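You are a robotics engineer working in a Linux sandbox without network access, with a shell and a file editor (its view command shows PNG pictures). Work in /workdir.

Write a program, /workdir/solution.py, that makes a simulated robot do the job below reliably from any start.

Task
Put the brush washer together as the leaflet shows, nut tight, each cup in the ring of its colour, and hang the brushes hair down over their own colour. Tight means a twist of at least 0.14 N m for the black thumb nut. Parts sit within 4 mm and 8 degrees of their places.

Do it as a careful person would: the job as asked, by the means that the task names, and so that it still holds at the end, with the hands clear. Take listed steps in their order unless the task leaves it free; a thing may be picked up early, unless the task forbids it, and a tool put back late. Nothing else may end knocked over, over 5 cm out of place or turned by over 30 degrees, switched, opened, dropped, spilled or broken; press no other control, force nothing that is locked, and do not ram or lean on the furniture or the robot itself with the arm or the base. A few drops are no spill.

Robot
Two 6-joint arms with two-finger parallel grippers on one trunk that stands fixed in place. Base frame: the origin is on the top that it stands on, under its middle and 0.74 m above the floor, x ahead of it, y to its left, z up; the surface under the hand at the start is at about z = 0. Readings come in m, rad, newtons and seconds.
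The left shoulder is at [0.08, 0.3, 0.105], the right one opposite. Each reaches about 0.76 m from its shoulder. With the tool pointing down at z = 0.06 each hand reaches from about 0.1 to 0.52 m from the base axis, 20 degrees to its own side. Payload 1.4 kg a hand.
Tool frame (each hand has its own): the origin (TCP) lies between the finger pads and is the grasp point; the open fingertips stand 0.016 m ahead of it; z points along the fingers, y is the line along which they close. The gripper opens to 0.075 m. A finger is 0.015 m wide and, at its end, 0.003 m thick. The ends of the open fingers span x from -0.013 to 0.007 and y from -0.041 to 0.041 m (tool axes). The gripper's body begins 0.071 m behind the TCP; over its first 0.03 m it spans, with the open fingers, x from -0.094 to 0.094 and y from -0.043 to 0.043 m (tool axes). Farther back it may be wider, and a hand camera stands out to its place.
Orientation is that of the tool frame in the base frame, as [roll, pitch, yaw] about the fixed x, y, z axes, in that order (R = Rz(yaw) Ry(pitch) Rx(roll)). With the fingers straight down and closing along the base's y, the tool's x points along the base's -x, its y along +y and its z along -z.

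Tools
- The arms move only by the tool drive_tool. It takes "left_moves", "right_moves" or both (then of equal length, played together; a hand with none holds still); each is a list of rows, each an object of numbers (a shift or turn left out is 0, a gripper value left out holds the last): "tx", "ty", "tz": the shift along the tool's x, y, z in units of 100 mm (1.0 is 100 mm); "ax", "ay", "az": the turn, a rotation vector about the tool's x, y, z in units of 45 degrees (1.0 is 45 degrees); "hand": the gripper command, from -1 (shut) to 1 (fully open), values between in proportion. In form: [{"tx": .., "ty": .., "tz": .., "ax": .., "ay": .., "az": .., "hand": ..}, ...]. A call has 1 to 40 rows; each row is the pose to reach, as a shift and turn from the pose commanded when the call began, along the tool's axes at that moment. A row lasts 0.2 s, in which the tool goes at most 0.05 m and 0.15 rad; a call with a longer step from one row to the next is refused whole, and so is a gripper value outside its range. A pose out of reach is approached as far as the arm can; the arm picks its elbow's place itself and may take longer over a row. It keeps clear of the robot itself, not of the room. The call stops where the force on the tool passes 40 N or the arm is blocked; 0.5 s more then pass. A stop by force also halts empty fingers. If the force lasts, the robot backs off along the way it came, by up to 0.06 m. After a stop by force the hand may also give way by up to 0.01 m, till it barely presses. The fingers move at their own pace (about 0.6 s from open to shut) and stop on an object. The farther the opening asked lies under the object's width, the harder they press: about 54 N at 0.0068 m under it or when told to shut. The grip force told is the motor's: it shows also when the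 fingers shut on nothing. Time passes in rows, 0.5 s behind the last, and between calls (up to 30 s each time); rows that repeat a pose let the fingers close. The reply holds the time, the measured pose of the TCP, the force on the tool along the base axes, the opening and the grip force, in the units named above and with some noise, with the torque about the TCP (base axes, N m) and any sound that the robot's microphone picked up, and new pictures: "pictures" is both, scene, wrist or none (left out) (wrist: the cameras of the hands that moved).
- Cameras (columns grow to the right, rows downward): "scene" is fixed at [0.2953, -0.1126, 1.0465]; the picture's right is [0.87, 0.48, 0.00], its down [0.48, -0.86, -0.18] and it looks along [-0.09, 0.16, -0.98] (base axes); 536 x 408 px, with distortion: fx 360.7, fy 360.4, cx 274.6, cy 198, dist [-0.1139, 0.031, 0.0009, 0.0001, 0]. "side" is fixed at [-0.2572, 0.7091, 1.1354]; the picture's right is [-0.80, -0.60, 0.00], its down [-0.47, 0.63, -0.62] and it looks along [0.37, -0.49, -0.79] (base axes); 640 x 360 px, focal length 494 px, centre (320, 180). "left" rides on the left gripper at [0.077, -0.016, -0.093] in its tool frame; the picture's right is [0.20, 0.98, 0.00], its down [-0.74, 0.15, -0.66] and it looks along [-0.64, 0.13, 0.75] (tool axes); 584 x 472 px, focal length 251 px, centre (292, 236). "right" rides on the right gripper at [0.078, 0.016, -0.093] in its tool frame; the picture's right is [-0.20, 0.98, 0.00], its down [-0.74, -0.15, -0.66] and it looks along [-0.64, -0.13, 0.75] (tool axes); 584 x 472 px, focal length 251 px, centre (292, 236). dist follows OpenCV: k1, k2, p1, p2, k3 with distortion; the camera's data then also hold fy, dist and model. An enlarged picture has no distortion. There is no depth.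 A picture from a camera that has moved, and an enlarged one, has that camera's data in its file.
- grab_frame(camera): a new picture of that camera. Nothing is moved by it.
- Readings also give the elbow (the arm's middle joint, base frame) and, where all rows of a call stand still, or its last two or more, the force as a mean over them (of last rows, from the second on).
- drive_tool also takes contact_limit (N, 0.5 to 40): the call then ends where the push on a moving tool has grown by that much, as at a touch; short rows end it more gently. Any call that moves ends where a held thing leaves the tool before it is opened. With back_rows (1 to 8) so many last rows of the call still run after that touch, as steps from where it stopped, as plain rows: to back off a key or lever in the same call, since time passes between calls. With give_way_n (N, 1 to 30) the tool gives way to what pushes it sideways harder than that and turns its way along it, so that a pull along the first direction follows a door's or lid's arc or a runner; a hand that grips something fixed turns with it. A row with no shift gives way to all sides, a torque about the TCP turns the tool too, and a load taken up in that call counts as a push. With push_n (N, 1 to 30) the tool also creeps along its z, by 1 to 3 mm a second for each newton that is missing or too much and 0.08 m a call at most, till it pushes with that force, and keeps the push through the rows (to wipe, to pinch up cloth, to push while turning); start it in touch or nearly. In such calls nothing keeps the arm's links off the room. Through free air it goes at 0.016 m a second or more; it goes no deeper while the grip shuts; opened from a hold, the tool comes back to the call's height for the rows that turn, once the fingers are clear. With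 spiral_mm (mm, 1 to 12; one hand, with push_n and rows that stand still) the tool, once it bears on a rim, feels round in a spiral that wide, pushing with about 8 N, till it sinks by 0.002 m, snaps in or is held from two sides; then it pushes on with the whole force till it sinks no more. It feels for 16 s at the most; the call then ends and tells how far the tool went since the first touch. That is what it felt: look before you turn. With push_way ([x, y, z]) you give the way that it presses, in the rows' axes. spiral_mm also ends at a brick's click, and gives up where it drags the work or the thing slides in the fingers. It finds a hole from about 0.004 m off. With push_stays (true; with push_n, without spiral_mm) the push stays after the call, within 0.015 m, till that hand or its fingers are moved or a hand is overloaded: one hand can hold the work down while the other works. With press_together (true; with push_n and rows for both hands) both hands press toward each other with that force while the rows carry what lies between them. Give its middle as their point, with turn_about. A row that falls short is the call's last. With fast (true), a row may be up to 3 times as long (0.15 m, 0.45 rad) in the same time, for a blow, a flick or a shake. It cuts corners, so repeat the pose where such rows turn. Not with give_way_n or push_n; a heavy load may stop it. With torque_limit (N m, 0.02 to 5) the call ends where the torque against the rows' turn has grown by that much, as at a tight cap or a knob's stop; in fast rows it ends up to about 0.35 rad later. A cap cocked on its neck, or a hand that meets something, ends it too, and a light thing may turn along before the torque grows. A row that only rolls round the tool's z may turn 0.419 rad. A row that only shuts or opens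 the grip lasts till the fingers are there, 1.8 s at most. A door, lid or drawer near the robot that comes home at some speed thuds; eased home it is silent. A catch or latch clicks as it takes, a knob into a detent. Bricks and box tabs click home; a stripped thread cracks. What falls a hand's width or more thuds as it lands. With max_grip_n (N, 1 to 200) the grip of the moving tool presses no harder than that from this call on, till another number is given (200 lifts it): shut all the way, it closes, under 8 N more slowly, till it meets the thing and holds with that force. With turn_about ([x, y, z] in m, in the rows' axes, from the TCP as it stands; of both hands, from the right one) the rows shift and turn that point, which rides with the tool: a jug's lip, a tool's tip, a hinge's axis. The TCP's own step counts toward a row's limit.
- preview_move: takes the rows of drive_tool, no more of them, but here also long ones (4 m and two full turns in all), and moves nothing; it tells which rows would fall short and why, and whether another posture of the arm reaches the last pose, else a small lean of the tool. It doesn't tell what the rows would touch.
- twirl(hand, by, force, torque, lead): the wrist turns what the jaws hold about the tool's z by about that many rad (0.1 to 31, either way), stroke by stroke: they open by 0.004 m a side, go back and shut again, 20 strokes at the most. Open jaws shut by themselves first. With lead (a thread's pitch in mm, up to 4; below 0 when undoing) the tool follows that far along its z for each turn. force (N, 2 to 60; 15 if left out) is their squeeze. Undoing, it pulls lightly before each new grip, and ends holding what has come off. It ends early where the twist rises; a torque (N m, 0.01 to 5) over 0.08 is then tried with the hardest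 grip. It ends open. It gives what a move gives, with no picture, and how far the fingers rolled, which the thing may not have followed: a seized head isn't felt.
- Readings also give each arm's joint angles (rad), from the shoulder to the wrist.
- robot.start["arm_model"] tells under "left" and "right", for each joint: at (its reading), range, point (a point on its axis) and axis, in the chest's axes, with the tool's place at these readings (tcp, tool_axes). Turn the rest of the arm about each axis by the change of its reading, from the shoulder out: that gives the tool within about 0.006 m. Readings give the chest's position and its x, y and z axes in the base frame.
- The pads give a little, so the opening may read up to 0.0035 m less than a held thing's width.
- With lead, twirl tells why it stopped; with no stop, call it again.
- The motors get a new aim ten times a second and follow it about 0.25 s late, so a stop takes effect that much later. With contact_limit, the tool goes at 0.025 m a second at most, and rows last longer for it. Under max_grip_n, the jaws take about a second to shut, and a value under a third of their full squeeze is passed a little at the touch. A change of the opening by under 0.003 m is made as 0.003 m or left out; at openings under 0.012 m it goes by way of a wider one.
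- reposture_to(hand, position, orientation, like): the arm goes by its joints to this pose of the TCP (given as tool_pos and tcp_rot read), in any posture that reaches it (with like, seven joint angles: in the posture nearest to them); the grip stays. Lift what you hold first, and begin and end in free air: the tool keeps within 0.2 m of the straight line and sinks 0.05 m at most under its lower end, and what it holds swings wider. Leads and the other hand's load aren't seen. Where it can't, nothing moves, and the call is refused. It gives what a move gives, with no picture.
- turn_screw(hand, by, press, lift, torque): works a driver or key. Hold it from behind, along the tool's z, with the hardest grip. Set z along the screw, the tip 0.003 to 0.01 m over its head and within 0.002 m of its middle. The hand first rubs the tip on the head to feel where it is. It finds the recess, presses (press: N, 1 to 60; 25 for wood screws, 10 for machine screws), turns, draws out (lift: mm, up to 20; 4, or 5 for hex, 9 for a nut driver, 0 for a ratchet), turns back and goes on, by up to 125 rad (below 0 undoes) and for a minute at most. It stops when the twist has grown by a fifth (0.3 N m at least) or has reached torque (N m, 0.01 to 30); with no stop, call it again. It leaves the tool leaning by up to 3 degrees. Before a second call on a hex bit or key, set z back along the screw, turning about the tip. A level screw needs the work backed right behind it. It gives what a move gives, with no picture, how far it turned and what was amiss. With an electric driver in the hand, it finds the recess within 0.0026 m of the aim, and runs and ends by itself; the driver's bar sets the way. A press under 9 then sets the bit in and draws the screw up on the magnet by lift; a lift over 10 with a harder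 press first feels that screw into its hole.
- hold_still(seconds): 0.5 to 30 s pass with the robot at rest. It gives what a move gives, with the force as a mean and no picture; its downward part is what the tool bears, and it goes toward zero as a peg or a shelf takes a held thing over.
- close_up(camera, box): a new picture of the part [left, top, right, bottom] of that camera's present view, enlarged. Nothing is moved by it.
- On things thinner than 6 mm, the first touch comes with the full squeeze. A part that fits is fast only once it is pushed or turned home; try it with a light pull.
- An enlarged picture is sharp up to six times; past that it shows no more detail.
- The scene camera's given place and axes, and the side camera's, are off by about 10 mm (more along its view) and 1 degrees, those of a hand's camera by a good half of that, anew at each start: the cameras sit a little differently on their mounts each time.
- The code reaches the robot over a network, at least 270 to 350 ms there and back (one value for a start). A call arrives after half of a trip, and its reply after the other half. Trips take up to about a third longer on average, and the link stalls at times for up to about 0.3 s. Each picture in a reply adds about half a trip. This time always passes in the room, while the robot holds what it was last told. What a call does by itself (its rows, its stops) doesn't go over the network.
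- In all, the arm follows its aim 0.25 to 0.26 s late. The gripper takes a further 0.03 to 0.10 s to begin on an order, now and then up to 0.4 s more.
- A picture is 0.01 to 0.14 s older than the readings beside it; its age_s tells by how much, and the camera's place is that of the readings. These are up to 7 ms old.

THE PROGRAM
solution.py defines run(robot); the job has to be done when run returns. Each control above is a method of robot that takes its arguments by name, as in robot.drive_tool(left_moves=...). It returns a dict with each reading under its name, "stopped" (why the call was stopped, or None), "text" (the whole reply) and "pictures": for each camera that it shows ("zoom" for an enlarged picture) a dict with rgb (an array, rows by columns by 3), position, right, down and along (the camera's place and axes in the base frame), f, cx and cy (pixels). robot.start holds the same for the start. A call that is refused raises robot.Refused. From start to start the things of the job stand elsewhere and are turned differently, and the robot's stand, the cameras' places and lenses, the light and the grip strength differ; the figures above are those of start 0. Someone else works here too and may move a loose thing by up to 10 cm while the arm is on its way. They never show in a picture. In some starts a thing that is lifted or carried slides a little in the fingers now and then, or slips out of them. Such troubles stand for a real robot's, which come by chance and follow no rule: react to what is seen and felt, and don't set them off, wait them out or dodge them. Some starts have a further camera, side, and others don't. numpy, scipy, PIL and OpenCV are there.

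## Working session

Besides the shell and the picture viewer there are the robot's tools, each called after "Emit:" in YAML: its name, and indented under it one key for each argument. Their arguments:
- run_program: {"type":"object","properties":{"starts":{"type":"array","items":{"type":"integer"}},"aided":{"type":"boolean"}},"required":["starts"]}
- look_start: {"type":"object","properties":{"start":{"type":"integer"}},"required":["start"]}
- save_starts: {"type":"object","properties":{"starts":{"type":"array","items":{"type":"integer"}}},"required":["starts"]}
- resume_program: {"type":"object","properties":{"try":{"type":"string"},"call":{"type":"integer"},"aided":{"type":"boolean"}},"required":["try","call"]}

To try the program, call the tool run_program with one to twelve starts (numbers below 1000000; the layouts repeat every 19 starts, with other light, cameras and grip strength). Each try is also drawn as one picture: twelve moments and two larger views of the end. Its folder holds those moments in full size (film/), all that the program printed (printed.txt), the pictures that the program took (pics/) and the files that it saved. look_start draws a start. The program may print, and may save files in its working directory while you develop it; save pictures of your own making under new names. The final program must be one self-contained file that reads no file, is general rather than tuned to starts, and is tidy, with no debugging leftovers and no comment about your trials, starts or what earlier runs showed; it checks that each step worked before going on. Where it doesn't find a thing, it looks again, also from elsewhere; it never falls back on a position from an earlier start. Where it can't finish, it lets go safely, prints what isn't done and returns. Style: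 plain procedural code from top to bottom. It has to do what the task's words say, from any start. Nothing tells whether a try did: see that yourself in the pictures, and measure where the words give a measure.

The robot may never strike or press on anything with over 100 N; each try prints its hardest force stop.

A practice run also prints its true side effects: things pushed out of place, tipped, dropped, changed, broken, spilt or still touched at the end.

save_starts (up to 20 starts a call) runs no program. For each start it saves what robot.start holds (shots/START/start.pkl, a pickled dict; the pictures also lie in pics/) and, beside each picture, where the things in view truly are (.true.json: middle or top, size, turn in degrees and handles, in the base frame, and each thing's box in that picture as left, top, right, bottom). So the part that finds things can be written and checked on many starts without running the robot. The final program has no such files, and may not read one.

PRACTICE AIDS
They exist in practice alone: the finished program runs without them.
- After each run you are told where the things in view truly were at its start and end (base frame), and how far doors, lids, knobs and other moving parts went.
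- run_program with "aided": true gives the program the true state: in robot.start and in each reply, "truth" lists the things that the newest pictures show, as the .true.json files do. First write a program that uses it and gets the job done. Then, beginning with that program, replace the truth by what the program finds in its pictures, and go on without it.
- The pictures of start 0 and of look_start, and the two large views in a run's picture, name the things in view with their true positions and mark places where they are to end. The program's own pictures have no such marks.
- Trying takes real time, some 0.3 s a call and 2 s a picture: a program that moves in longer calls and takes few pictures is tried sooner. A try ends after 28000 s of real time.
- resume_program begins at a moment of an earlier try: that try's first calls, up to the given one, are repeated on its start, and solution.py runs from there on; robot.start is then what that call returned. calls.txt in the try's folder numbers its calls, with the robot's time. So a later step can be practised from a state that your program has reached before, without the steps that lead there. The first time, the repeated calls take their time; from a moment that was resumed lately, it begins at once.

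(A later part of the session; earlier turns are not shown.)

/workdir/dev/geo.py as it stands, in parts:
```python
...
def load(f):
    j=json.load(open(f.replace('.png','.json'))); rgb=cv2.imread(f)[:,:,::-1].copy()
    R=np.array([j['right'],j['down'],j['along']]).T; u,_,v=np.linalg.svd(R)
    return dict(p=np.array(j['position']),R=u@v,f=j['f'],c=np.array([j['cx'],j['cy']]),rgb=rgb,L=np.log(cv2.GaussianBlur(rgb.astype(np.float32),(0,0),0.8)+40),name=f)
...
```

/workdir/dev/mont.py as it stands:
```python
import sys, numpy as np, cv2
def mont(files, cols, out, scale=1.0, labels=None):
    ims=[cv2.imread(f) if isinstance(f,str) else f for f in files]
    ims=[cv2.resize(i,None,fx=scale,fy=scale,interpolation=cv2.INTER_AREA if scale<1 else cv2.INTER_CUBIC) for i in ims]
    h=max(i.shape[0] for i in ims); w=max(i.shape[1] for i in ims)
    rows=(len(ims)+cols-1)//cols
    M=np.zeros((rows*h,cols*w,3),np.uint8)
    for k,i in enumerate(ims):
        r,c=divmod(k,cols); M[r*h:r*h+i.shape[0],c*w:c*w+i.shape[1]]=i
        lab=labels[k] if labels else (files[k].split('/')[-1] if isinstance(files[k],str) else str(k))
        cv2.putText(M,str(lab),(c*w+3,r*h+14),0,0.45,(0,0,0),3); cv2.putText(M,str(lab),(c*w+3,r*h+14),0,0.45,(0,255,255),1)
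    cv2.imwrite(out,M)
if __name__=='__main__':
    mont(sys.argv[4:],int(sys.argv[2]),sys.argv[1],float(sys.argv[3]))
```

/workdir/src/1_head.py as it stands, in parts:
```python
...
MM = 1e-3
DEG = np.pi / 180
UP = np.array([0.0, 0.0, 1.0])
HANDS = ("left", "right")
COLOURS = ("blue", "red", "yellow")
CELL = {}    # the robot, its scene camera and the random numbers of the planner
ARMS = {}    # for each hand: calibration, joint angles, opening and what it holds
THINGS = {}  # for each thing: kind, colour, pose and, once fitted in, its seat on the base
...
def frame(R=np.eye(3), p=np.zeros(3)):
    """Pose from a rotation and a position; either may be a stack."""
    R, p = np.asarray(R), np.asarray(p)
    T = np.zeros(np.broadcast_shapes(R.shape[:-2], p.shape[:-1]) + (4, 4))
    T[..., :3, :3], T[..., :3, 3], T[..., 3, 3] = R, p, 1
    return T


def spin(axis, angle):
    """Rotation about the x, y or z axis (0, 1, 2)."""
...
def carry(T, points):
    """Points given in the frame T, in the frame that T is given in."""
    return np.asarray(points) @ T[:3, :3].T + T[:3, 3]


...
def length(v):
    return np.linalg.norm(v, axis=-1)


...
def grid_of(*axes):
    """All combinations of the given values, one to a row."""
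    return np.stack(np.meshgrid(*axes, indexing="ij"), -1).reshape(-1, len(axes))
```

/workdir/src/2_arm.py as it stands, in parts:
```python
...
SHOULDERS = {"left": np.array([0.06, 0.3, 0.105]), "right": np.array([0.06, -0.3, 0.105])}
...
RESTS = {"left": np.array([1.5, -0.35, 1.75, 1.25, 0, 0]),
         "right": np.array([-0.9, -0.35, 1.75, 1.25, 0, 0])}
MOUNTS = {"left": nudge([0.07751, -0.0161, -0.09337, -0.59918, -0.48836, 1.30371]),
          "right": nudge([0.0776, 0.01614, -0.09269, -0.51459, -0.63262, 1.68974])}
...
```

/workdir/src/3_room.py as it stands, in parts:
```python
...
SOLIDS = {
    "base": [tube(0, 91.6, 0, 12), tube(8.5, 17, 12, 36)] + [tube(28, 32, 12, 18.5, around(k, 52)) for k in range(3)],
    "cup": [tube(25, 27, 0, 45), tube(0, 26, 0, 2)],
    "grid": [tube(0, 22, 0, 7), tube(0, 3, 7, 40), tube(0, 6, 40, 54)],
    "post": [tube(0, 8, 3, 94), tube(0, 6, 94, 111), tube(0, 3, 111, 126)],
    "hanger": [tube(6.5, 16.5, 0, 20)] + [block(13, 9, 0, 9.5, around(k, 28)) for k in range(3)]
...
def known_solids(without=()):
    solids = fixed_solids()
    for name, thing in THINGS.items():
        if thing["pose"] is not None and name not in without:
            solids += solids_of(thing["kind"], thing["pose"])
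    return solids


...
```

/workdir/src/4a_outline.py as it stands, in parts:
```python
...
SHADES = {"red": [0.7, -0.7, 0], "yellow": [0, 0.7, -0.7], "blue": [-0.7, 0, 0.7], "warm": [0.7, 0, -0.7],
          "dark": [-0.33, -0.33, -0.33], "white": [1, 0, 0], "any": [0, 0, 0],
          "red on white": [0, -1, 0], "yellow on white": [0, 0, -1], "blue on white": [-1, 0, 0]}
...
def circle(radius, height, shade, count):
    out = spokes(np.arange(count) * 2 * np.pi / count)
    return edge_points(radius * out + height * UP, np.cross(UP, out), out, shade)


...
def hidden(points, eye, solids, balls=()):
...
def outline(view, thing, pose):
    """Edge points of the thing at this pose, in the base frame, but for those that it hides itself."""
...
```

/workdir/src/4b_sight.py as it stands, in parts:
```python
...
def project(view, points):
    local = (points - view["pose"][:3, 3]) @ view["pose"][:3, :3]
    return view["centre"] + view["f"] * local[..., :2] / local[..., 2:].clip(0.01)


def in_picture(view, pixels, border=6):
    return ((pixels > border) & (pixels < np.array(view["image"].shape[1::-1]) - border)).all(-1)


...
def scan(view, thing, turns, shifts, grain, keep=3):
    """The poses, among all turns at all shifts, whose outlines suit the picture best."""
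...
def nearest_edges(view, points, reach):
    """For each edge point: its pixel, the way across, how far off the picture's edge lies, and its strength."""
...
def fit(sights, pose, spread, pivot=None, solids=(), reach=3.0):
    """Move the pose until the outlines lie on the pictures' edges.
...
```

Emit:
run_program:
  starts: [0,1,2,3,4,5,6,7,8,9]

```text
start 0: the program ran to its end; ended at 22 s after 21 calls; force stops 0; side effects: none; picture: runs/010_start0/film.png
truly, at the start (base frame, m): brush washer base middle [0.306, 0.1, 0.018], turned -93.0 degrees; blue rinsing cup middle [0.41, -0.17, 0.023], turned 78.0 degrees; rinsing grid middle [0.192, -0.039, 0.027], turned -84.0 degrees; blue ringed brush middle [0.305, 0.317, 0.022], turned -83.0 degrees; blue ringed brush middle [0.293, 0.409, 0.022], turned -83.0 degrees; red rinsing cup middle [0.474, -0.075, 0.023], turned -148.0 degrees; rinsing grid middle [0.289, -0.131, 0.027], turned 5.0 degrees; red ringed brush middle [0.312, 0.255, 0.022], turned -83.0 degrees; red ringed brush middle [0.297, 0.378, 0.022], turned -83.0 degrees; yellow rinsing cup middle [0.153, -0.136, 0.023], turned 59.0 degrees; rinsing grid middle [0.487, -0.177, 0.027], turned 164.0 degrees; yellow ringed brush middle [0.308, 0.286, 0.022], turned -83.0 degrees; yellow ringed brush middle [0.301, 0.348, 0.022], turned -83.0 degrees; hexagonal post middle [0.447, 0.224, 0.008], turned 84.0 degrees; three-armed hanger middle [0.501, 0.397, 0.01], turned -130.0 degrees; black thumb nut middle [0.144, 0.182, 0.008], turned -5.0 degrees
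truly, at the end (base frame, m): brush washer base middle [0.306, 0.1, 0.018], turned -93.0 degrees; blue rinsing cup middle [0.41, -0.17, 0.023], turned 78.0 degrees; rinsing grid middle [0.192, -0.039, 0.027], turned -84.0 degrees; blue ringed brush middle [0.305, 0.317, 0.022], turned -83.0 degrees; blue ringed brush middle [0.293, 0.409, 0.022], turned -83.0 degrees; red rinsing cup middle [0.474, -0.075, 0.023], turned -148.0 degrees; rinsing grid middle [0.289, -0.131, 0.027], turned 5.0 degrees; red ringed brush middle [0.312, 0.255, 0.022], turned -83.0 degrees; red ringed brush middle [0.297, 0.378, 0.022], turned -83.0 degrees; yellow rinsing cup middle [0.153, -0.136, 0.023], turned 59.0 degrees; rinsing grid middle [0.487, -0.177, 0.027], turned 164.0 degrees; yellow ringed brush middle [0.308, 0.286, 0.022], turned -83.0 degrees; yellow ringed brush middle [0.301, 0.348, 0.022], turned -83.0 degrees; hexagonal post middle [0.447, 0.224, 0.008], turned 84.0 degrees; three-armed hanger middle [0.501, 0.397, 0.01], turned -130.0 degrees; black thumb nut middle [0.144, 0.182, 0.008], turned -5.0 degrees
left [ 0.006  0.001 -0.005  0.004  0.002  0.012]
right [ 0.     0.005 -0.006  0.003 -0.009 -0.008]

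start 1: the program ran to its end; ended at 23 s after 21 calls; force stops 0; side effects: none; picture: runs/010_start1/film.png
truly, at the start (base frame, m): brush washer base middle [0.29, 0.099, 0.018], turned -94.0 degrees; blue rinsing cup middle [0.316, -0.062, 0.023], turned -96.0 degrees; rinsing grid middle [0.104, -0.088, 0.027], turned -24.0 degrees; blue ringed brush middle [0.309, 0.304, 0.022], turned -99.0 degrees; blue ringed brush middle [0.323, 0.396, 0.022], turned -99.0 degrees; red rinsing cup middle [0.393, -0.068, 0.023], turned -90.0 degrees; rinsing grid middle [0.232, -0.087, 0.027], turned 57.0 degrees; red ringed brush middle [0.299, 0.243, 0.022], turned -99.0 degrees; red ringed brush middle [0.318, 0.366, 0.022], turned -99.0 degrees; yellow rinsing cup middle [0.102, 0.072, 0.023], turned -96.0 degrees; rinsing grid middle [0.4, -0.187, 0.027], turned -147.0 degrees; yellow ringed brush middle [0.304, 0.274, 0.022], turned -99.0 degrees; yellow ringed brush middle [0.313, 0.335, 0.022], turned -99.0 degrees; hexagonal post middle [0.427, 0.115, 0.008], turned 91.0 degrees; three-armed hanger middle [0.503, 0.334, 0.01], turned 95.0 degrees; black thumb nut middle [0.444, 0.009, 0.008], turned -129.0 degrees
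truly, at the end (base frame, m): brush washer base middle [0.29, 0.099, 0.018], turned -94.0 degrees; blue rinsing cup middle [0.316, -0.062, 0.023], turned -96.0 degrees; rinsing grid middle [0.104, -0.088, 0.027], turned -24.0 degrees; blue ringed brush middle [0.309, 0.304, 0.022], turned -99.0 degrees; blue ringed brush middle [0.323, 0.396, 0.022], turned -99.0 degrees; red rinsing cup middle [0.393, -0.068, 0.023], turned -90.0 degrees; rinsing grid middle [0.232, -0.087, 0.027], turned 57.0 degrees; red ringed brush middle [0.299, 0.243, 0.022], turned -99.0 degrees; red ringed brush middle [0.318, 0.366, 0.022], turned -99.0 degrees; yellow rinsing cup middle [0.102, 0.072, 0.023], turned -96.0 degrees; rinsing grid middle [0.4, -0.187, 0.027], turned -147.0 degrees; yellow ringed brush middle [0.304, 0.274, 0.022], turned -99.0 degrees; yellow ringed brush middle [0.313, 0.335, 0.022], turned -99.0 degrees; hexagonal post middle [0.427, 0.115, 0.008], turned 91.0 degrees; three-armed hanger middle [0.503, 0.334, 0.01], turned 95.0 degrees; black thumb nut middle [0.444, 0.009, 0.008], turned -129.0 degrees
left [-0.002  0.    -0.004  0.004  0.008  0.009]
right [ 0.008 -0.003 -0.001  0.007 -0.015 -0.001]

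start 2: the program ran to its end; ended at 24 s after 21 calls; force stops 0; side effects: none; picture: runs/010_start2/film.png
truly, at the start (base frame, m): brush washer base middle [0.331, 0.112, 0.018], turned -91.0 degrees; blue rinsing cup middle [0.09, 0.039, 0.023], turned -96.0 degrees; rinsing grid middle [0.208, -0.177, 0.027], turned 0.0 degrees; blue ringed brush middle [0.215, 0.317, 0.022], turned -89.0 degrees; blue ringed brush middle [0.214, 0.41, 0.022], turned -89.0 degrees; red rinsing cup middle [0.391, -0.074, 0.023], turned -22.0 degrees; rinsing grid middle [0.283, -0.078, 0.027], turned -179.0 degrees; red ringed brush middle [0.216, 0.255, 0.022], turned -89.0 degrees; red ringed brush middle [0.214, 0.379, 0.022], turned -89.0 degrees; yellow rinsing cup middle [0.195, -0.034, 0.023], turned -111.0 degrees; rinsing grid middle [0.475, -0.129, 0.027], turned 77.0 degrees; yellow ringed brush middle [0.216, 0.286, 0.022], turned -89.0 degrees; yellow ringed brush middle [0.215, 0.348, 0.022], turned -89.0 degrees; hexagonal post middle [0.482, 0.143, 0.008], turned 99.0 degrees; three-armed hanger middle [0.522, 0.389, 0.01], turned 167.0 degrees; black thumb nut middle [0.326, -0.145, 0.008], turned -120.0 degrees
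truly, at the end (base frame, m): brush washer base middle [0.331, 0.112, 0.018], turned -91.0 degrees; blue rinsing cup middle [0.09, 0.039, 0.023], turned -96.0 degrees; rinsing grid middle [0.208, -0.177, 0.027], turned 0.0 degrees; blue ringed brush middle [0.215, 0.317, 0.022], turned -89.0 degrees; blue ringed brush middle [0.214, 0.41, 0.022], turned -89.0 degrees; red rinsing cup middle [0.391, -0.074, 0.023], turned -22.0 degrees; rinsing grid middle [0.283, -0.078, 0.027], turned -179.0 degrees; red ringed brush middle [0.216, 0.255, 0.022], turned -89.0 degrees; red ringed brush middle [0.214, 0.379, 0.022], turned -89.0 degrees; yellow rinsing cup middle [0.195, -0.034, 0.023], turned -111.0 degrees; rinsing grid middle [0.475, -0.129, 0.027], turned 77.0 degrees; yellow ringed brush middle [0.216, 0.286, 0.022], turned -89.0 degrees; yellow ringed brush middle [0.215, 0.348, 0.022], turned -89.0 degrees; hexagonal post middle [0.482, 0.143, 0.008], turned 99.0 degrees; three-armed hanger middle [0.522, 0.389, 0.01], turned 167.0 degrees; black thumb nut middle [0.326, -0.145, 0.008], turned -120.0 degrees
left [ 0.003 -0.002 -0.001  0.003  0.01   0.004]
right [ 0.001  0.     0.    -0.    -0.02   0.001]

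start 3: the program ran to its end; ended at 23 s after 21 calls; force stops 0; side effects: none; picture: runs/010_start3/film.png
truly, at the start (base frame, m): brush washer base middle [0.325, 0.2, 0.018], turned -90.0 degrees; blue rinsing cup middle [0.335, 0.007, 0.023], turned -45.0 degrees; rinsing grid middle [0.196, -0.101, 0.027], turned 55.0 degrees; blue ringed brush middle [0.292, 0.417, 0.022], turned -104.0 degrees; blue ringed brush middle [0.314, 0.507, 0.022], turned -104.0 degrees; red rinsing cup middle [0.082, 0.076, 0.023], turned -160.0 degrees; rinsing grid middle [0.34, -0.088, 0.027], turned -90.0 degrees; red ringed brush middle [0.277, 0.357, 0.022], turned -104.0 degrees; red ringed brush middle [0.307, 0.477, 0.022], turned -104.0 degrees; yellow rinsing cup middle [0.171, 0.151, 0.023], turned -113.0 degrees; rinsing grid middle [0.429, 0.031, 0.027], turned 51.0 degrees; yellow ringed brush middle [0.285, 0.387, 0.022], turned -104.0 degrees; yellow ringed brush middle [0.3, 0.447, 0.022], turned -104.0 degrees; hexagonal post middle [0.453, 0.267, 0.008], turned 87.0 degrees; three-armed hanger middle [0.535, 0.46, 0.01], turned 9.0 degrees; black thumb nut middle [0.447, -0.098, 0.008], turned -37.0 degrees
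truly, at the end (base frame, m): brush washer base middle [0.325, 0.2, 0.018], turned -90.0 degrees; blue rinsing cup middle [0.335, 0.007, 0.023], turned -45.0 degrees; rinsing grid middle [0.196, -0.101, 0.027], turned 55.0 degrees; blue ringed brush middle [0.292, 0.417, 0.022], turned -104.0 degrees; blue ringed brush middle [0.314, 0.507, 0.022], turned -104.0 degrees; red rinsing cup middle [0.082, 0.076, 0.023], turned -160.0 degrees; rinsing grid middle [0.34, -0.088, 0.027], turned -90.0 degrees; red ringed brush middle [0.277, 0.357, 0.022], turned -104.0 degrees; red ringed brush middle [0.307, 0.477, 0.022], turned -104.0 degrees; yellow rinsing cup middle [0.171, 0.151, 0.023], turned -113.0 degrees; rinsing grid middle [0.429, 0.031, 0.027], turned 51.0 degrees; yellow ringed brush middle [0.285, 0.387, 0.022], turned -104.0 degrees; yellow ringed brush middle [0.3, 0.447, 0.022], turned -104.0 degrees; hexagonal post middle [0.453, 0.267, 0.008], turned 87.0 degrees; three-armed hanger middle [0.535, 0.46, 0.01], turned 9.0 degrees; black thumb nut middle [0.447, -0.098, 0.008], turned -37.0 degrees
left [ 0.002  0.004 -0.004  0.003 -0.006  0.004]
right [ 0.008 -0.006  0.001  0.002 -0.016  0.007]

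start 4: the program ran to its end; ended at 22 s after 21 calls; force stops 0; side effects: none; picture: runs/010_start4/film.png
truly, at the start (base frame, m): brush washer base middle [0.281, 0.055, 0.018], turned -95.0 degrees; blue rinsing cup middle [0.113, 0.013, 0.023], turned 81.0 degrees; rinsing grid middle [0.436, -0.271, 0.027], turned -43.0 degrees; blue ringed brush middle [0.232, 0.265, 0.022], turned -79.0 degrees; blue ringed brush middle [0.213, 0.356, 0.022], turned -79.0 degrees; red rinsing cup middle [0.369, -0.177, 0.023], turned -93.0 degrees; rinsing grid middle [0.281, -0.134, 0.027], turned 133.0 degrees; red ringed brush middle [0.244, 0.204, 0.022], turned -79.0 degrees; red ringed brush middle [0.22, 0.326, 0.022], turned -79.0 degrees; yellow rinsing cup middle [0.074, -0.085, 0.023], turned 157.0 degrees; rinsing grid middle [0.141, -0.232, 0.027], turned -61.0 degrees; yellow ringed brush middle [0.238, 0.234, 0.022], turned -79.0 degrees; yellow ringed brush middle [0.226, 0.295, 0.022], turned -79.0 degrees; hexagonal post middle [0.423, 0.063, 0.008], turned 102.0 degrees; three-armed hanger middle [0.442, 0.334, 0.01], turned -67.0 degrees; black thumb nut middle [0.455, -0.132, 0.008], turned 108.0 degrees
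truly, at the end (base frame, m): brush washer base middle [0.281, 0.055, 0.018], turned -95.0 degrees; blue rinsing cup middle [0.113, 0.013, 0.023], turned 81.0 degrees; rinsing grid middle [0.436, -0.271, 0.027], turned -43.0 degrees; blue ringed brush middle [0.232, 0.265, 0.022], turned -79.0 degrees; blue ringed brush middle [0.213, 0.356, 0.022], turned -79.0 degrees; red rinsing cup middle [0.369, -0.177, 0.023], turned -93.0 degrees; rinsing grid middle [0.281, -0.134, 0.027], turned 133.0 degrees; red ringed brush middle [0.244, 0.204, 0.022], turned -79.0 degrees; red ringed brush middle [0.22, 0.326, 0.022], turned -79.0 degrees; yellow rinsing cup middle [0.074, -0.085, 0.023], turned 157.0 degrees; rinsing grid middle [0.141, -0.232, 0.027], turned -61.0 degrees; yellow ringed brush middle [0.238, 0.234, 0.022], turned -79.0 degrees; yellow ringed brush middle [0.226, 0.295, 0.022], turned -79.0 degrees; hexagonal post middle [0.423, 0.063, 0.008], turned 102.0 degrees; three-armed hanger middle [0.442, 0.334, 0.01], turned -67.0 degrees; black thumb nut middle [0.455, -0.132, 0.008], turned 108.0 degrees
left [-0.002 -0.007  0.004 -0.001  0.004  0.013]
right [-0.001 -0.004  0.002 -0.    -0.01  -0.005]

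start 5: the program ran to its end; ended at 24 s after 21 calls; force stops 0; side effects: none; picture: runs/010_start5/film.png
truly, at the start (base frame, m): brush washer base middle [0.279, 0.049, 0.018], turned -96.0 degrees; blue rinsing cup middle [0.197, -0.138, 0.023], turned -21.0 degrees; rinsing grid middle [0.133, 0.013, 0.027], turned -16.0 degrees; blue ringed brush middle [0.22, 0.253, 0.022], turned -96.0 degrees; blue ringed brush middle [0.229, 0.346, 0.022], turned -96.0 degrees; red rinsing cup middle [0.373, -0.11, 0.023], turned 16.0 degrees; rinsing grid middle [0.289, -0.116, 0.027], turned 122.0 degrees; red ringed brush middle [0.214, 0.191, 0.022], turned -96.0 degrees; red ringed brush middle [0.226, 0.315, 0.022], turned -96.0 degrees; yellow rinsing cup middle [0.126, 0.11, 0.023], turned 113.0 degrees; rinsing grid middle [0.423, -0.205, 0.027], turned 41.0 degrees; yellow ringed brush middle [0.217, 0.222, 0.022], turned -96.0 degrees; yellow ringed brush middle [0.223, 0.284, 0.022], turned -96.0 degrees; hexagonal post middle [0.43, 0.1, 0.008], turned 101.0 degrees; three-armed hanger middle [0.471, 0.343, 0.01], turned 63.0 degrees; black thumb nut middle [0.515, 0.214, 0.008], turned -105.0 degrees
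truly, at the end (base frame, m): brush washer base middle [0.279, 0.049, 0.018], turned -96.0 degrees; blue rinsing cup middle [0.197, -0.138, 0.023], turned -21.0 degrees; rinsing grid middle [0.133, 0.013, 0.027], turned -16.0 degrees; blue ringed brush middle [0.22, 0.253, 0.022], turned -96.0 degrees; blue ringed brush middle [0.229, 0.346, 0.022], turned -96.0 degrees; red rinsing cup middle [0.373, -0.11, 0.023], turned 16.0 degrees; rinsing grid middle [0.289, -0.116, 0.027], turned 122.0 degrees; red ringed brush middle [0.214, 0.191, 0.022], turned -96.0 degrees; red ringed brush middle [0.226, 0.315, 0.022], turned -96.0 degrees; yellow rinsing cup middle [0.126, 0.11, 0.023], turned 113.0 degrees; rinsing grid middle [0.423, -0.205, 0.027], turned 41.0 degrees; yellow ringed brush middle [0.217, 0.222, 0.022], turned -96.0 degrees; yellow ringed brush middle [0.223, 0.284, 0.022], turned -96.0 degrees; hexagonal post middle [0.43, 0.1, 0.008], turned 101.0 degrees; three-armed hanger middle [0.471, 0.343, 0.01], turned 63.0 degrees; black thumb nut middle [0.515, 0.214, 0.008], turned -105.0 degrees
left [-0.005 -0.     0.002  0.001  0.011  0.006]
right [-0.003 -0.002 -0.001  0.002 -0.016 -0.008]

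start 6: the program ran to its end; ended at 24 s after 21 calls; force stops 0; side effects: none; picture: runs/010_start6/film.png
truly, at the start (base frame, m): brush washer base middle [0.337, 0.105, 0.018], turned -85.0 degrees; blue rinsing cup middle [0.322, -0.047, 0.023], turned -116.0 degrees; rinsing grid middle [0.105, 0.032, 0.027], turned -34.0 degrees; blue ringed brush middle [0.298, 0.318, 0.022], turned -94.0 degrees; blue ringed brush middle [0.304, 0.411, 0.022], turned -94.0 degrees; red rinsing cup middle [0.458, -0.11, 0.023], turned 139.0 degrees; rinsing grid middle [0.304, -0.16, 0.027], turned 120.0 degrees; red ringed brush middle [0.294, 0.256, 0.022], turned -94.0 degrees; red ringed brush middle [0.302, 0.38, 0.022], turned -94.0 degrees; yellow rinsing cup middle [0.189, 0.075, 0.023], turned 82.0 degrees; rinsing grid middle [0.184, -0.063, 0.027], turned -26.0 degrees; yellow ringed brush middle [0.296, 0.287, 0.022], turned -94.0 degrees; yellow ringed brush middle [0.3, 0.349, 0.022], turned -94.0 degrees; hexagonal post middle [0.469, 0.121, 0.008], turned 92.0 degrees; three-armed hanger middle [0.571, 0.338, 0.01], turned -51.0 degrees; black thumb nut middle [0.392, -0.037, 0.008], turned 67.0 degrees
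truly, at the end (base frame, m): brush washer base middle [0.337, 0.105, 0.018], turned -85.0 degrees; blue rinsing cup middle [0.322, -0.047, 0.023], turned -116.0 degrees; rinsing grid middle [0.105, 0.032, 0.027], turned -34.0 degrees; blue ringed brush middle [0.298, 0.318, 0.022], turned -94.0 degrees; blue ringed brush middle [0.304, 0.411, 0.022], turned -94.0 degrees; red rinsing cup middle [0.458, -0.11, 0.023], turned 139.0 degrees; rinsing grid middle [0.304, -0.16, 0.027], turned 120.0 degrees; red ringed brush middle [0.294, 0.256, 0.022], turned -94.0 degrees; red ringed brush middle [0.302, 0.38, 0.022], turned -94.0 degrees; yellow rinsing cup middle [0.189, 0.075, 0.023], turned 82.0 degrees; rinsing grid middle [0.184, -0.063, 0.027], turned -26.0 degrees; yellow ringed brush middle [0.296, 0.287, 0.022], turned -94.0 degrees; yellow ringed brush middle [0.3, 0.349, 0.022], turned -94.0 degrees; hexagonal post middle [0.469, 0.121, 0.008], turned 92.0 degrees; three-armed hanger middle [0.571, 0.338, 0.01], turned -51.0 degrees; black thumb nut middle [0.392, -0.037, 0.008], turned 67.0 degrees
left [-0.004 -0.01   0.011 -0.001  0.015  0.001]
right [ 0.004 -0.006  0.005  0.001 -0.018  0.008]

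start 7: the program ran to its end; ended at 23 s after 21 calls; force stops 0; side effects: none; picture: runs/010_start7/film.png
truly, at the start (base frame, m): brush washer base middle [0.326, 0.193, 0.018], turned -87.0 degrees; blue rinsing cup middle [0.176, 0.102, 0.023], turned 146.0 degrees; rinsing grid middle [0.267, -0.066, 0.027], turned 8.0 degrees; blue ringed brush middle [0.212, 0.407, 0.022], turned -76.0 degrees; blue ringed brush middle [0.19, 0.497, 0.022], turned -76.0 degrees; red rinsing cup middle [0.355, 0.047, 0.023], turned 70.0 degrees; rinsing grid middle [0.369, -0.07, 0.027], turned 97.0 degrees; red ringed brush middle [0.227, 0.347, 0.022], turned -76.0 degrees; red ringed brush middle [0.198, 0.467, 0.022], turned -76.0 degrees; yellow rinsing cup middle [0.179, 0.0, 0.023], turned 94.0 degrees; rinsing grid middle [0.473, -0.061, 0.027], turned -87.0 degrees; yellow ringed brush middle [0.22, 0.377, 0.022], turned -76.0 degrees; yellow ringed brush middle [0.205, 0.437, 0.022], turned -76.0 degrees; hexagonal post middle [0.479, 0.222, 0.008], turned 112.0 degrees; three-armed hanger middle [0.6, 0.482, 0.01], turned -35.0 degrees; black thumb nut middle [0.467, 0.045, 0.008], turned -11.0 degrees
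truly, at the end (base frame, m): brush washer base middle [0.326, 0.193, 0.018], turned -87.0 degrees; blue rinsing cup middle [0.176, 0.102, 0.023], turned 146.0 degrees; rinsing grid middle [0.267, -0.066, 0.027], turned 8.0 degrees; blue ringed brush middle [0.212, 0.407, 0.022], turned -76.0 degrees; blue ringed brush middle [0.19, 0.497, 0.022], turned -76.0 degrees; red rinsing cup middle [0.355, 0.047, 0.023], turned 70.0 degrees; rinsing grid middle [0.369, -0.07, 0.027], turned 97.0 degrees; red ringed brush middle [0.227, 0.347, 0.022], turned -76.0 degrees; red ringed brush middle [0.198, 0.467, 0.022], turned -76.0 degrees; yellow rinsing cup middle [0.179, 0.0, 0.023], turned 94.0 degrees; rinsing grid middle [0.473, -0.061, 0.027], turned -87.0 degrees; yellow ringed brush middle [0.22, 0.377, 0.022], turned -76.0 degrees; yellow ringed brush middle [0.205, 0.437, 0.022], turned -76.0 degrees; hexagonal post middle [0.479, 0.222, 0.008], turned 112.0 degrees; three-armed hanger middle [0.6, 0.482, 0.01], turned -35.0 degrees; black thumb nut middle [0.467, 0.045, 0.008], turned -11.0 degrees
left [ 0.    -0.005 -0.     0.004  0.015  0.001]
right [-0.004 -0.009  0.008  0.002 -0.005 -0.016]

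start 8: the program ran to its end; ended at 24 s after 21 calls; force stops 0; side effects: none; picture: runs/010_start8/film.png
truly, at the start (base frame, m): brush washer base middle [0.325, 0.05, 0.018], turned -90.0 degrees; blue rinsing cup middle [0.096, 0.042, 0.023], turned -110.0 degrees; rinsing grid middle [0.176, -0.123, 0.027], turned -83.0 degrees; blue ringed brush middle [0.265, 0.267, 0.022], turned -99.0 degrees; blue ringed brush middle [0.28, 0.359, 0.022], turned -99.0 degrees; red rinsing cup middle [0.419, -0.163, 0.023], turned 177.0 degrees; rinsing grid middle [0.463, -0.066, 0.027], turned -154.0 degrees; red ringed brush middle [0.255, 0.206, 0.022], turned -99.0 degrees; red ringed brush middle [0.275, 0.328, 0.022], turned -99.0 degrees; yellow rinsing cup middle [0.326, -0.217, 0.023], turned 58.0 degrees; rinsing grid middle [0.461, -0.25, 0.027], turned 85.0 degrees; yellow ringed brush middle [0.26, 0.236, 0.022], turned -99.0 degrees; yellow ringed brush middle [0.27, 0.298, 0.022], turned -99.0 degrees; hexagonal post middle [0.49, 0.136, 0.008], turned 107.0 degrees; three-armed hanger middle [0.579, 0.31, 0.01], turned -97.0 degrees; black thumb nut middle [0.184, -0.011, 0.008], turned 109.0 degrees
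truly, at the end (base frame, m): brush washer base middle [0.325, 0.05, 0.018], turned -90.0 degrees; blue rinsing cup middle [0.096, 0.042, 0.023], turned -110.0 degrees; rinsing grid middle [0.176, -0.123, 0.027], turned -83.0 degrees; blue ringed brush middle [0.265, 0.267, 0.022], turned -99.0 degrees; blue ringed brush middle [0.28, 0.359, 0.022], turned -99.0 degrees; red rinsing cup middle [0.419, -0.163, 0.023], turned 177.0 degrees; rinsing grid middle [0.463, -0.066, 0.027], turned -154.0 degrees; red ringed brush middle [0.255, 0.206, 0.022], turned -99.0 degrees; red ringed brush middle [0.275, 0.328, 0.022], turned -99.0 degrees; yellow rinsing cup middle [0.326, -0.217, 0.023], turned 58.0 degrees; rinsing grid middle [0.461, -0.25, 0.027], turned 85.0 degrees; yellow ringed brush middle [0.26, 0.236, 0.022], turned -99.0 degrees; yellow ringed brush middle [0.27, 0.298, 0.022], turned -99.0 degrees; hexagonal post middle [0.49, 0.136, 0.008], turned 107.0 degrees; three-armed hanger middle [0.579, 0.31, 0.01], turned -97.0 degrees; black thumb nut middle [0.184, -0.011, 0.008], turned 109.0 degrees
left [ 0.006 -0.    -0.005  0.005  0.002  0.011]
right [ 0.001 -0.004  0.001  0.002 -0.017 -0.001]

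start 9: the program ran to its end; ended at 24 s after 21 calls; force stops 0; side effects: none; picture: runs/010_start9/film.png
truly, at the start (base frame, m): brush washer base middle [0.299, 0.055, 0.018], turned -94.0 degrees; blue rinsing cup middle [0.167, -0.201, 0.023], turned 113.0 degrees; rinsing grid middle [0.281, -0.157, 0.027], turned 64.0 degrees; blue ringed brush middle [0.353, 0.251, 0.022], turned -89.0 degrees; blue ringed brush middle [0.352, 0.344, 0.022], turned -89.0 degrees; red rinsing cup middle [0.388, -0.176, 0.023], turned -9.0 degrees; rinsing grid middle [0.106, -0.027, 0.027], turned 97.0 degrees; red ringed brush middle [0.354, 0.189, 0.022], turned -89.0 degrees; red ringed brush middle [0.352, 0.313, 0.022], turned -89.0 degrees; yellow rinsing cup middle [0.461, -0.283, 0.023], turned -68.0 degrees; rinsing grid middle [0.364, -0.093, 0.027], turned -3.0 degrees; yellow ringed brush middle [0.354, 0.22, 0.022], turned -89.0 degrees; yellow ringed brush middle [0.353, 0.282, 0.022], turned -89.0 degrees; hexagonal post middle [0.455, 0.038, 0.008], turned 96.0 degrees; three-armed hanger middle [0.581, 0.315, 0.01], turned 77.0 degrees; black thumb nut middle [0.453, -0.096, 0.008], turned -153.0 degrees
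truly, at the end (base frame, m): brush washer base middle [0.299, 0.055, 0.018], turned -94.0 degrees; blue rinsing cup middle [0.167, -0.201, 0.023], turned 113.0 degrees; rinsing grid middle [0.281, -0.157, 0.027], turned 64.0 degrees; blue ringed brush middle [0.353, 0.251, 0.022], turned -89.0 degrees; blue ringed brush middle [0.352, 0.344, 0.022], turned -89.0 degrees; red rinsing cup middle [0.388, -0.176, 0.023], turned -9.0 degrees; rinsing grid middle [0.106, -0.027, 0.027], turned 97.0 degrees; red ringed brush middle [0.354, 0.189, 0.022], turned -89.0 degrees; red ringed brush middle [0.352, 0.313, 0.022], turned -89.0 degrees; yellow rinsing cup middle [0.461, -0.283, 0.023], turned -68.0 degrees; rinsing grid middle [0.364, -0.093, 0.027], turned -3.0 degrees; yellow ringed brush middle [0.354, 0.22, 0.022], turned -89.0 degrees; yellow ringed brush middle [0.353, 0.282, 0.022], turned -89.0 degrees; hexagonal post middle [0.455, 0.038, 0.008], turned 96.0 degrees; three-armed hanger middle [0.581, 0.315, 0.01], turned 77.0 degrees; black thumb nut middle [0.453, -0.096, 0.008], turned -153.0 degrees
left [ 0.003 -0.009  0.009 -0.003  0.008  0.009]
right [-0.003 -0.005 -0.001  0.005 -0.004 -0.016]
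```

```bash
cd /workdir; cat > src/4c_find.py <<'E'
# ---------------------------------------------------------------- finding things

# core: height of a telling spot on the thing's axis; shade and by: how that spot stands out
# from the table; headings: the turns to try, in degrees; lies: height of the axis where it lies.
LOOKS = {
    "base": dict(core=12, shade="white", by=0.1, headings=np.arange(0, 360, 10)),
    "cup": dict(core=45, shade="warm", by=0.08, headings=[0]),
    "grid": dict(core=7, shade="dark", by=0.2, headings=[0]),
    "nut": dict(core=16, shade="dark", by=0.2, headings=[0]),
    "hanger": dict(core=20, shade="white", by=0.15, headings=np.arange(0, 120, 6)),
    "post": dict(core=55, shade="warm", by=0.08, headings=np.arange(0, 360, 5), lies=8),
    "brush": dict(core=90, shade=None, by=0.25, headings=np.arange(0, 360, 5), lies=22),
}
GOOD_FIT = 0.55


def core_of(kind, pose):
    return carry(pose, LOOKS[kind]["core"] * MM * UP)


def resting_poses(kind):
    """The thing at rest over the origin, turned every way."""
    look = LOOKS[kind]
    R = spin(2, np.array(look["headings"]) * DEG)
    if "lies" not in look:
        return frame(R)
    R = R @ spin(1, 90 * DEG) @ spin(2, 90 * DEG)
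    return frame(R, (look["lies"] * UP - look["core"] * R[:, :, 2]) * MM)


def colours_at(view, points):
    pixels = project(view, points)
    column, row = pixels.clip(0, np.array(view["image"].shape[1::-1]) - 1).astype(int).T
    return np.log(view["image"][row, column] + 30)


def has_its_colour(view, thing, pose):
    if not thing["colour"]:
        return True
    spots = circle(26, 45, "any", 40)[:, :3] if thing["kind"] == "cup" else np.outer(np.arange(52, 150, 3), UP)
    spots = carry(pose, spots * MM)
    spots = spots[in_picture(view, project(view, spots)) & ~hidden(spots, view["pose"][:3, 3], [], view["balls"])]
    votes = (colours_at(view, spots) @ np.array([SHADES[colour] for colour in COLOURS]).T).argmax(1)
    return np.bincount(votes, minlength=3).argmax() == COLOURS.index(thing["colour"])


def is_taken(name, pose):
    """Whether another thing of its kind is known to be at this pose."""
    kind = THINGS[name]["kind"]
    return any(other != name and thing["kind"] == kind and thing["pose"] is not None
               and length(core_of(kind, thing["pose"]) - core_of(kind, pose)) < 0.02 for other, thing in THINGS.items())


def search(view, name, turns, shifts, grain, spread):
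    """Where the thing is in this view, of the given turns and shifts; None if it isn't seen."""
    thing, best = THINGS[name], (GOOD_FIT, None)
    twins = sum(other["kind"] == thing["kind"] for other in THINGS.values())
    for start in scan(view, thing, turns, shifts, grain, keep=2 + twins) if len(shifts) else []:
        if is_taken(name, start):
            continue
        pivot = frame(p=core_of(thing["kind"], start))
        pose, share = fit([(view, thing)], start, spread, pivot, known_solids([name]), reach=1.5 * grain / MM)
        dev_candidate(view, name, pose, share)  #DEV
        if share > best[0] and has_its_colour(view, thing, pose) and not is_taken(name, pose):
            best = (share, pose)
        if share > 0.85 and best[1] is pose:
            break
    return best[1]


def table_spots(step):
    """Points on the table within reach of the arms."""
    spots = grid_of(np.arange(0.02, 0.69, step), np.arange(-0.45, 0.65, step), [0.0])
    if THINGS["leaflet"]["pose"] is not None:
        x, y, _ = carry(np.linalg.inv(THINGS["leaflet"]["pose"]), spots).T
        spots = spots[(x < 0) | (y > 0.2)]
    return spots[np.minimum(*[length(spots - SHOULDERS[hand]) for hand in HANDS]) < 0.7]


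def search_table(view, name):
    """Look for the thing wherever the view shows the table."""
    thing = THINGS[name]
    look, spots = LOOKS[thing["kind"]], table_spots(0.003)
    turns = resting_poses(thing["kind"])
    cores = spots + core_of(thing["kind"], turns[0])
    seen = in_picture(view, project(view, cores))
    if not seen.any():
        return None
    spots, cores = spots[seen], cores[seen]
    table = np.median(colours_at(view, spots), 0)
    shade = np.array(SHADES[look["shade"] or thing["colour"]])
    beside = [[0.012, 0, 0], [-0.012, 0, 0]] if thing["kind"] in ("base", "hanger") else [[0, 0, 0]]
    likely = np.max([(colours_at(view, cores + step) - table) @ shade for step in beside], 0) > look["by"]
    spots, cores = spots[likely], cores[likely]
    return search(view, name, turns, spots, 0.003, [6, 6, 3, 0.7, 0.7, 6 * (len(turns) > 1)])


def find_leaflet(view):
    turns = frame(spin(2, np.arange(-12, 13) * DEG))
    shifts = grid_of(np.arange(0.4, 0.68, 0.005), np.arange(-0.2, 0.3, 0.005), [0.0])
    fits = [fit([(view, THINGS["leaflet"])], start, [8, 8, 3, 1, 3, 3], reach=10)
            for start in scan(view, THINGS["leaflet"], turns, shifts, 0.006)]
    pose, share = max(fits, key=lambda item: item[1])
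    dev_candidate(view, "leaflet", pose, share)  #DEV
    return pose if share > 0.3 else None


E
cat > dev/lib.py <<'E'
import json,time,sys,pickle,glob
for f in sorted(glob.glob('/workdir/src/[1-5]*.py')): exec(compile(open(f).read(),f,'exec'))
from mont import mont
np.set_printoptions(precision=2,suppress=True,linewidth=200); cv2.setNumThreads(1)
CAND=[]
def dev_candidate(view,name,pose,share): CAND.append((name,pose,share))
def unpack(v): return dict(v,image=v['image'].astype(np.float32),slopes={})
def lying(c,az,half,roll=0): 
    R=spin(2,az)@spin(1,np.pi/2)@spin(2,roll); return frame(R,np.array(c)-half*R[:,2])
def truths(s):
    T=json.load(open(f'/workdir/shots/{s}/pics/000_scene.true.json'))['things']; out={}
    for cam in ('side','left','right'):
        for t in json.load(open(f'/workdir/shots/{s}/pics/000_{cam}.true.json'))['things']:
            if not any(t['centre']==u['centre'] for u in T): T.append(t)
    for t in T:
        kind=[k for k in ('base','cup','grid','post','hanger','nut','brush') if k in t['name']][0]; c=np.array(t['centre']); y=t['yaw']*DEG
        col=[k for k in COLOURS if k in t['name']]; name=(col[0]+' ' if col else '')+kind
        if kind in('grid','brush'): name+=' %d'%(1+sum(n.startswith(name) for n in out))
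        if kind=='post': P=lying(c,y+np.pi,.063,np.pi/2)
        elif kind=='brush': P=lying(c,y-np.pi/2,.085)
        elif kind=='hanger': P=frame(spin(2,y+np.pi/2),np.array(t['handles'][0])*[1,1,0])
        else: P=frame(spin(2,y+np.pi/2),c*[1,1,0])
        out[name]=dict(kind=kind,pose=P,colour=col[0] if col else None)
    return out
def blank():
    THINGS.clear(); CELL.update(rack=[],rng=np.random.default_rng(0))
    for h in HANDS: ARMS[h]=dict(offsets=np.zeros(6),origin=SHOULDERS[h],mount=MOUNTS[h],q=RESTS[h],holds=None,width=.075)
    for n in ['leaflet','base']+[c+' cup' for c in COLOURS]+['grid 1','grid 2','grid 3','post','hanger','nut']+[f'{c} brush {i}' for c in COLOURS for i in (1,2)]:
        w=n.split(); THINGS[n]=dict(kind=[k for k in w if k in SOLIDS][0],colour=w[0] if w[0] in COLOURS else None,pose=None)
def draw(view,items,im=None,size=1):
    im=view['image'].clip(0,255).astype(np.uint8)[:,:,::-1].copy() if im is None else im
    for thing,pose in items:
        P=outline(view,thing,pose); u,n,off,st=nearest_edges(view,P,2.5); hid=hidden(P[:,:3],view['pose'][:3,3],[],view['balls'])
        for p,o,s,h in zip(u,off,st,hid):
            if np.abs(p).max()<5000: cv2.circle(im,tuple(np.round((p-.5)*8).astype(int).tolist()),8*size,(255,0,255) if h else (0,255,0) if s>.035 and abs(o)<1.3 else (0,0,255),-1,cv2.LINE_AA,3)
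    return im
E
cat > dev/v1.py <<'E'
from lib import *
for s in map(int,sys.argv[1:]):
    blank(); v=unpack(pickle.load(open(f'../runs/010_start{s}/views.pkl','rb'))['scene']); TR=truths(s); t0=time.time(); out=[]; CAND.clear()
    THINGS['leaflet']['pose']=find_leaflet(v); out.append('leaflet %.2f %.1fs'%(CAND[-1][2],time.time()-t0)); e0=None
    for n,t in THINGS.items():
        if n=='leaflet': continue
        CAND.clear(); t1=time.time(); t['pose']=p=search_table(v,n); k=t['kind']
        same=[u['pose'] for u in TR.values() if u['kind']==k and u['colour']==t['colour']]
        err=lambda p: min(((core_of(k,p)-core_of(k,q))*1000 for q in same),key=length)
        wrong=[c[2] for c in CAND if length(err(c[1]))>45]; right=[c[2] for c in CAND if length(err(c[1]))<=45]
        if p is not None and e0 is None: e0=err(p)
        out.append('%s %s %.2f/%.2f %.1fs'%(''.join(w[0] for w in n.split()) if ' ' in n else n,'MISS' if p is None else '%.0f'%length((err(p)-e0)[:2]),max(right+[0]),max(wrong+[0]),time.time()-t1))
    print(s,e0,' | '.join(out),'total %.1f'%(time.time()-t0))
    cv2.imwrite(f'../view/s{s}.png',draw(v,[(t,t['pose']) for t in THINGS.values() if t['pose'] is not None]))
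E
cd dev; export OMP_NUM_THREADS=1 OPENBLAS_NUM_THREADS=1; timeout 250 python3 v1.py 0 1
```

```text
0 [-16.07 -17.57   3.18] leaflet 0.87 1.8s | base 0 0.96/0.00 10.7s | bc 1 1.00/0.00 0.3s | rc 1 0.90/0.00 0.3s | yc 3 0.75/0.66 0.3s | g1 3 0.85/0.00 0.2s | g2 1 0.85/0.00 0.2s | g3 MISS 0.00/0.00 0.2s | post 176 0.00/0.66 12.1s | hanger 4 0.99/0.00 5.2s | nut 3 1.00/0.00 0.2s | bb1 3 0.91/0.00 0.9s | bb2 2 0.94/0.00 0.8s | rb1 2 0.96/0.00 2.1s | rb2 3 0.94/0.00 1.9s | yb1 2 0.91/0.00 1.8s | yb2 2 0.89/0.00 1.4s total 40.2
1 [ -1.74 -10.59   0.43] leaflet 0.84 1.4s | base 0 0.99/0.00 10.7s | bc 0 0.98/0.00 0.3s | rc 1 0.81/0.50 0.3s | yc 1 0.91/0.00 0.3s | g1 1 0.90/0.00 0.2s | g2 1 0.87/0.00 0.2s | g3 1 0.85/0.37 0.3s | post 0 0.82/0.51 13.6s | hanger 1 0.99/0.00 4.3s | nut 1 0.85/0.68 0.2s | bb1 2 0.95/0.00 1.0s | bb2 1 0.93/0.00 1.1s | rb1 1 0.94/0.00 1.7s | rb2 1 0.91/0.00 1.6s | yb1 1 0.94/0.00 3.2s | yb2 1 0.89/0.00 2.8s total 43.0
```

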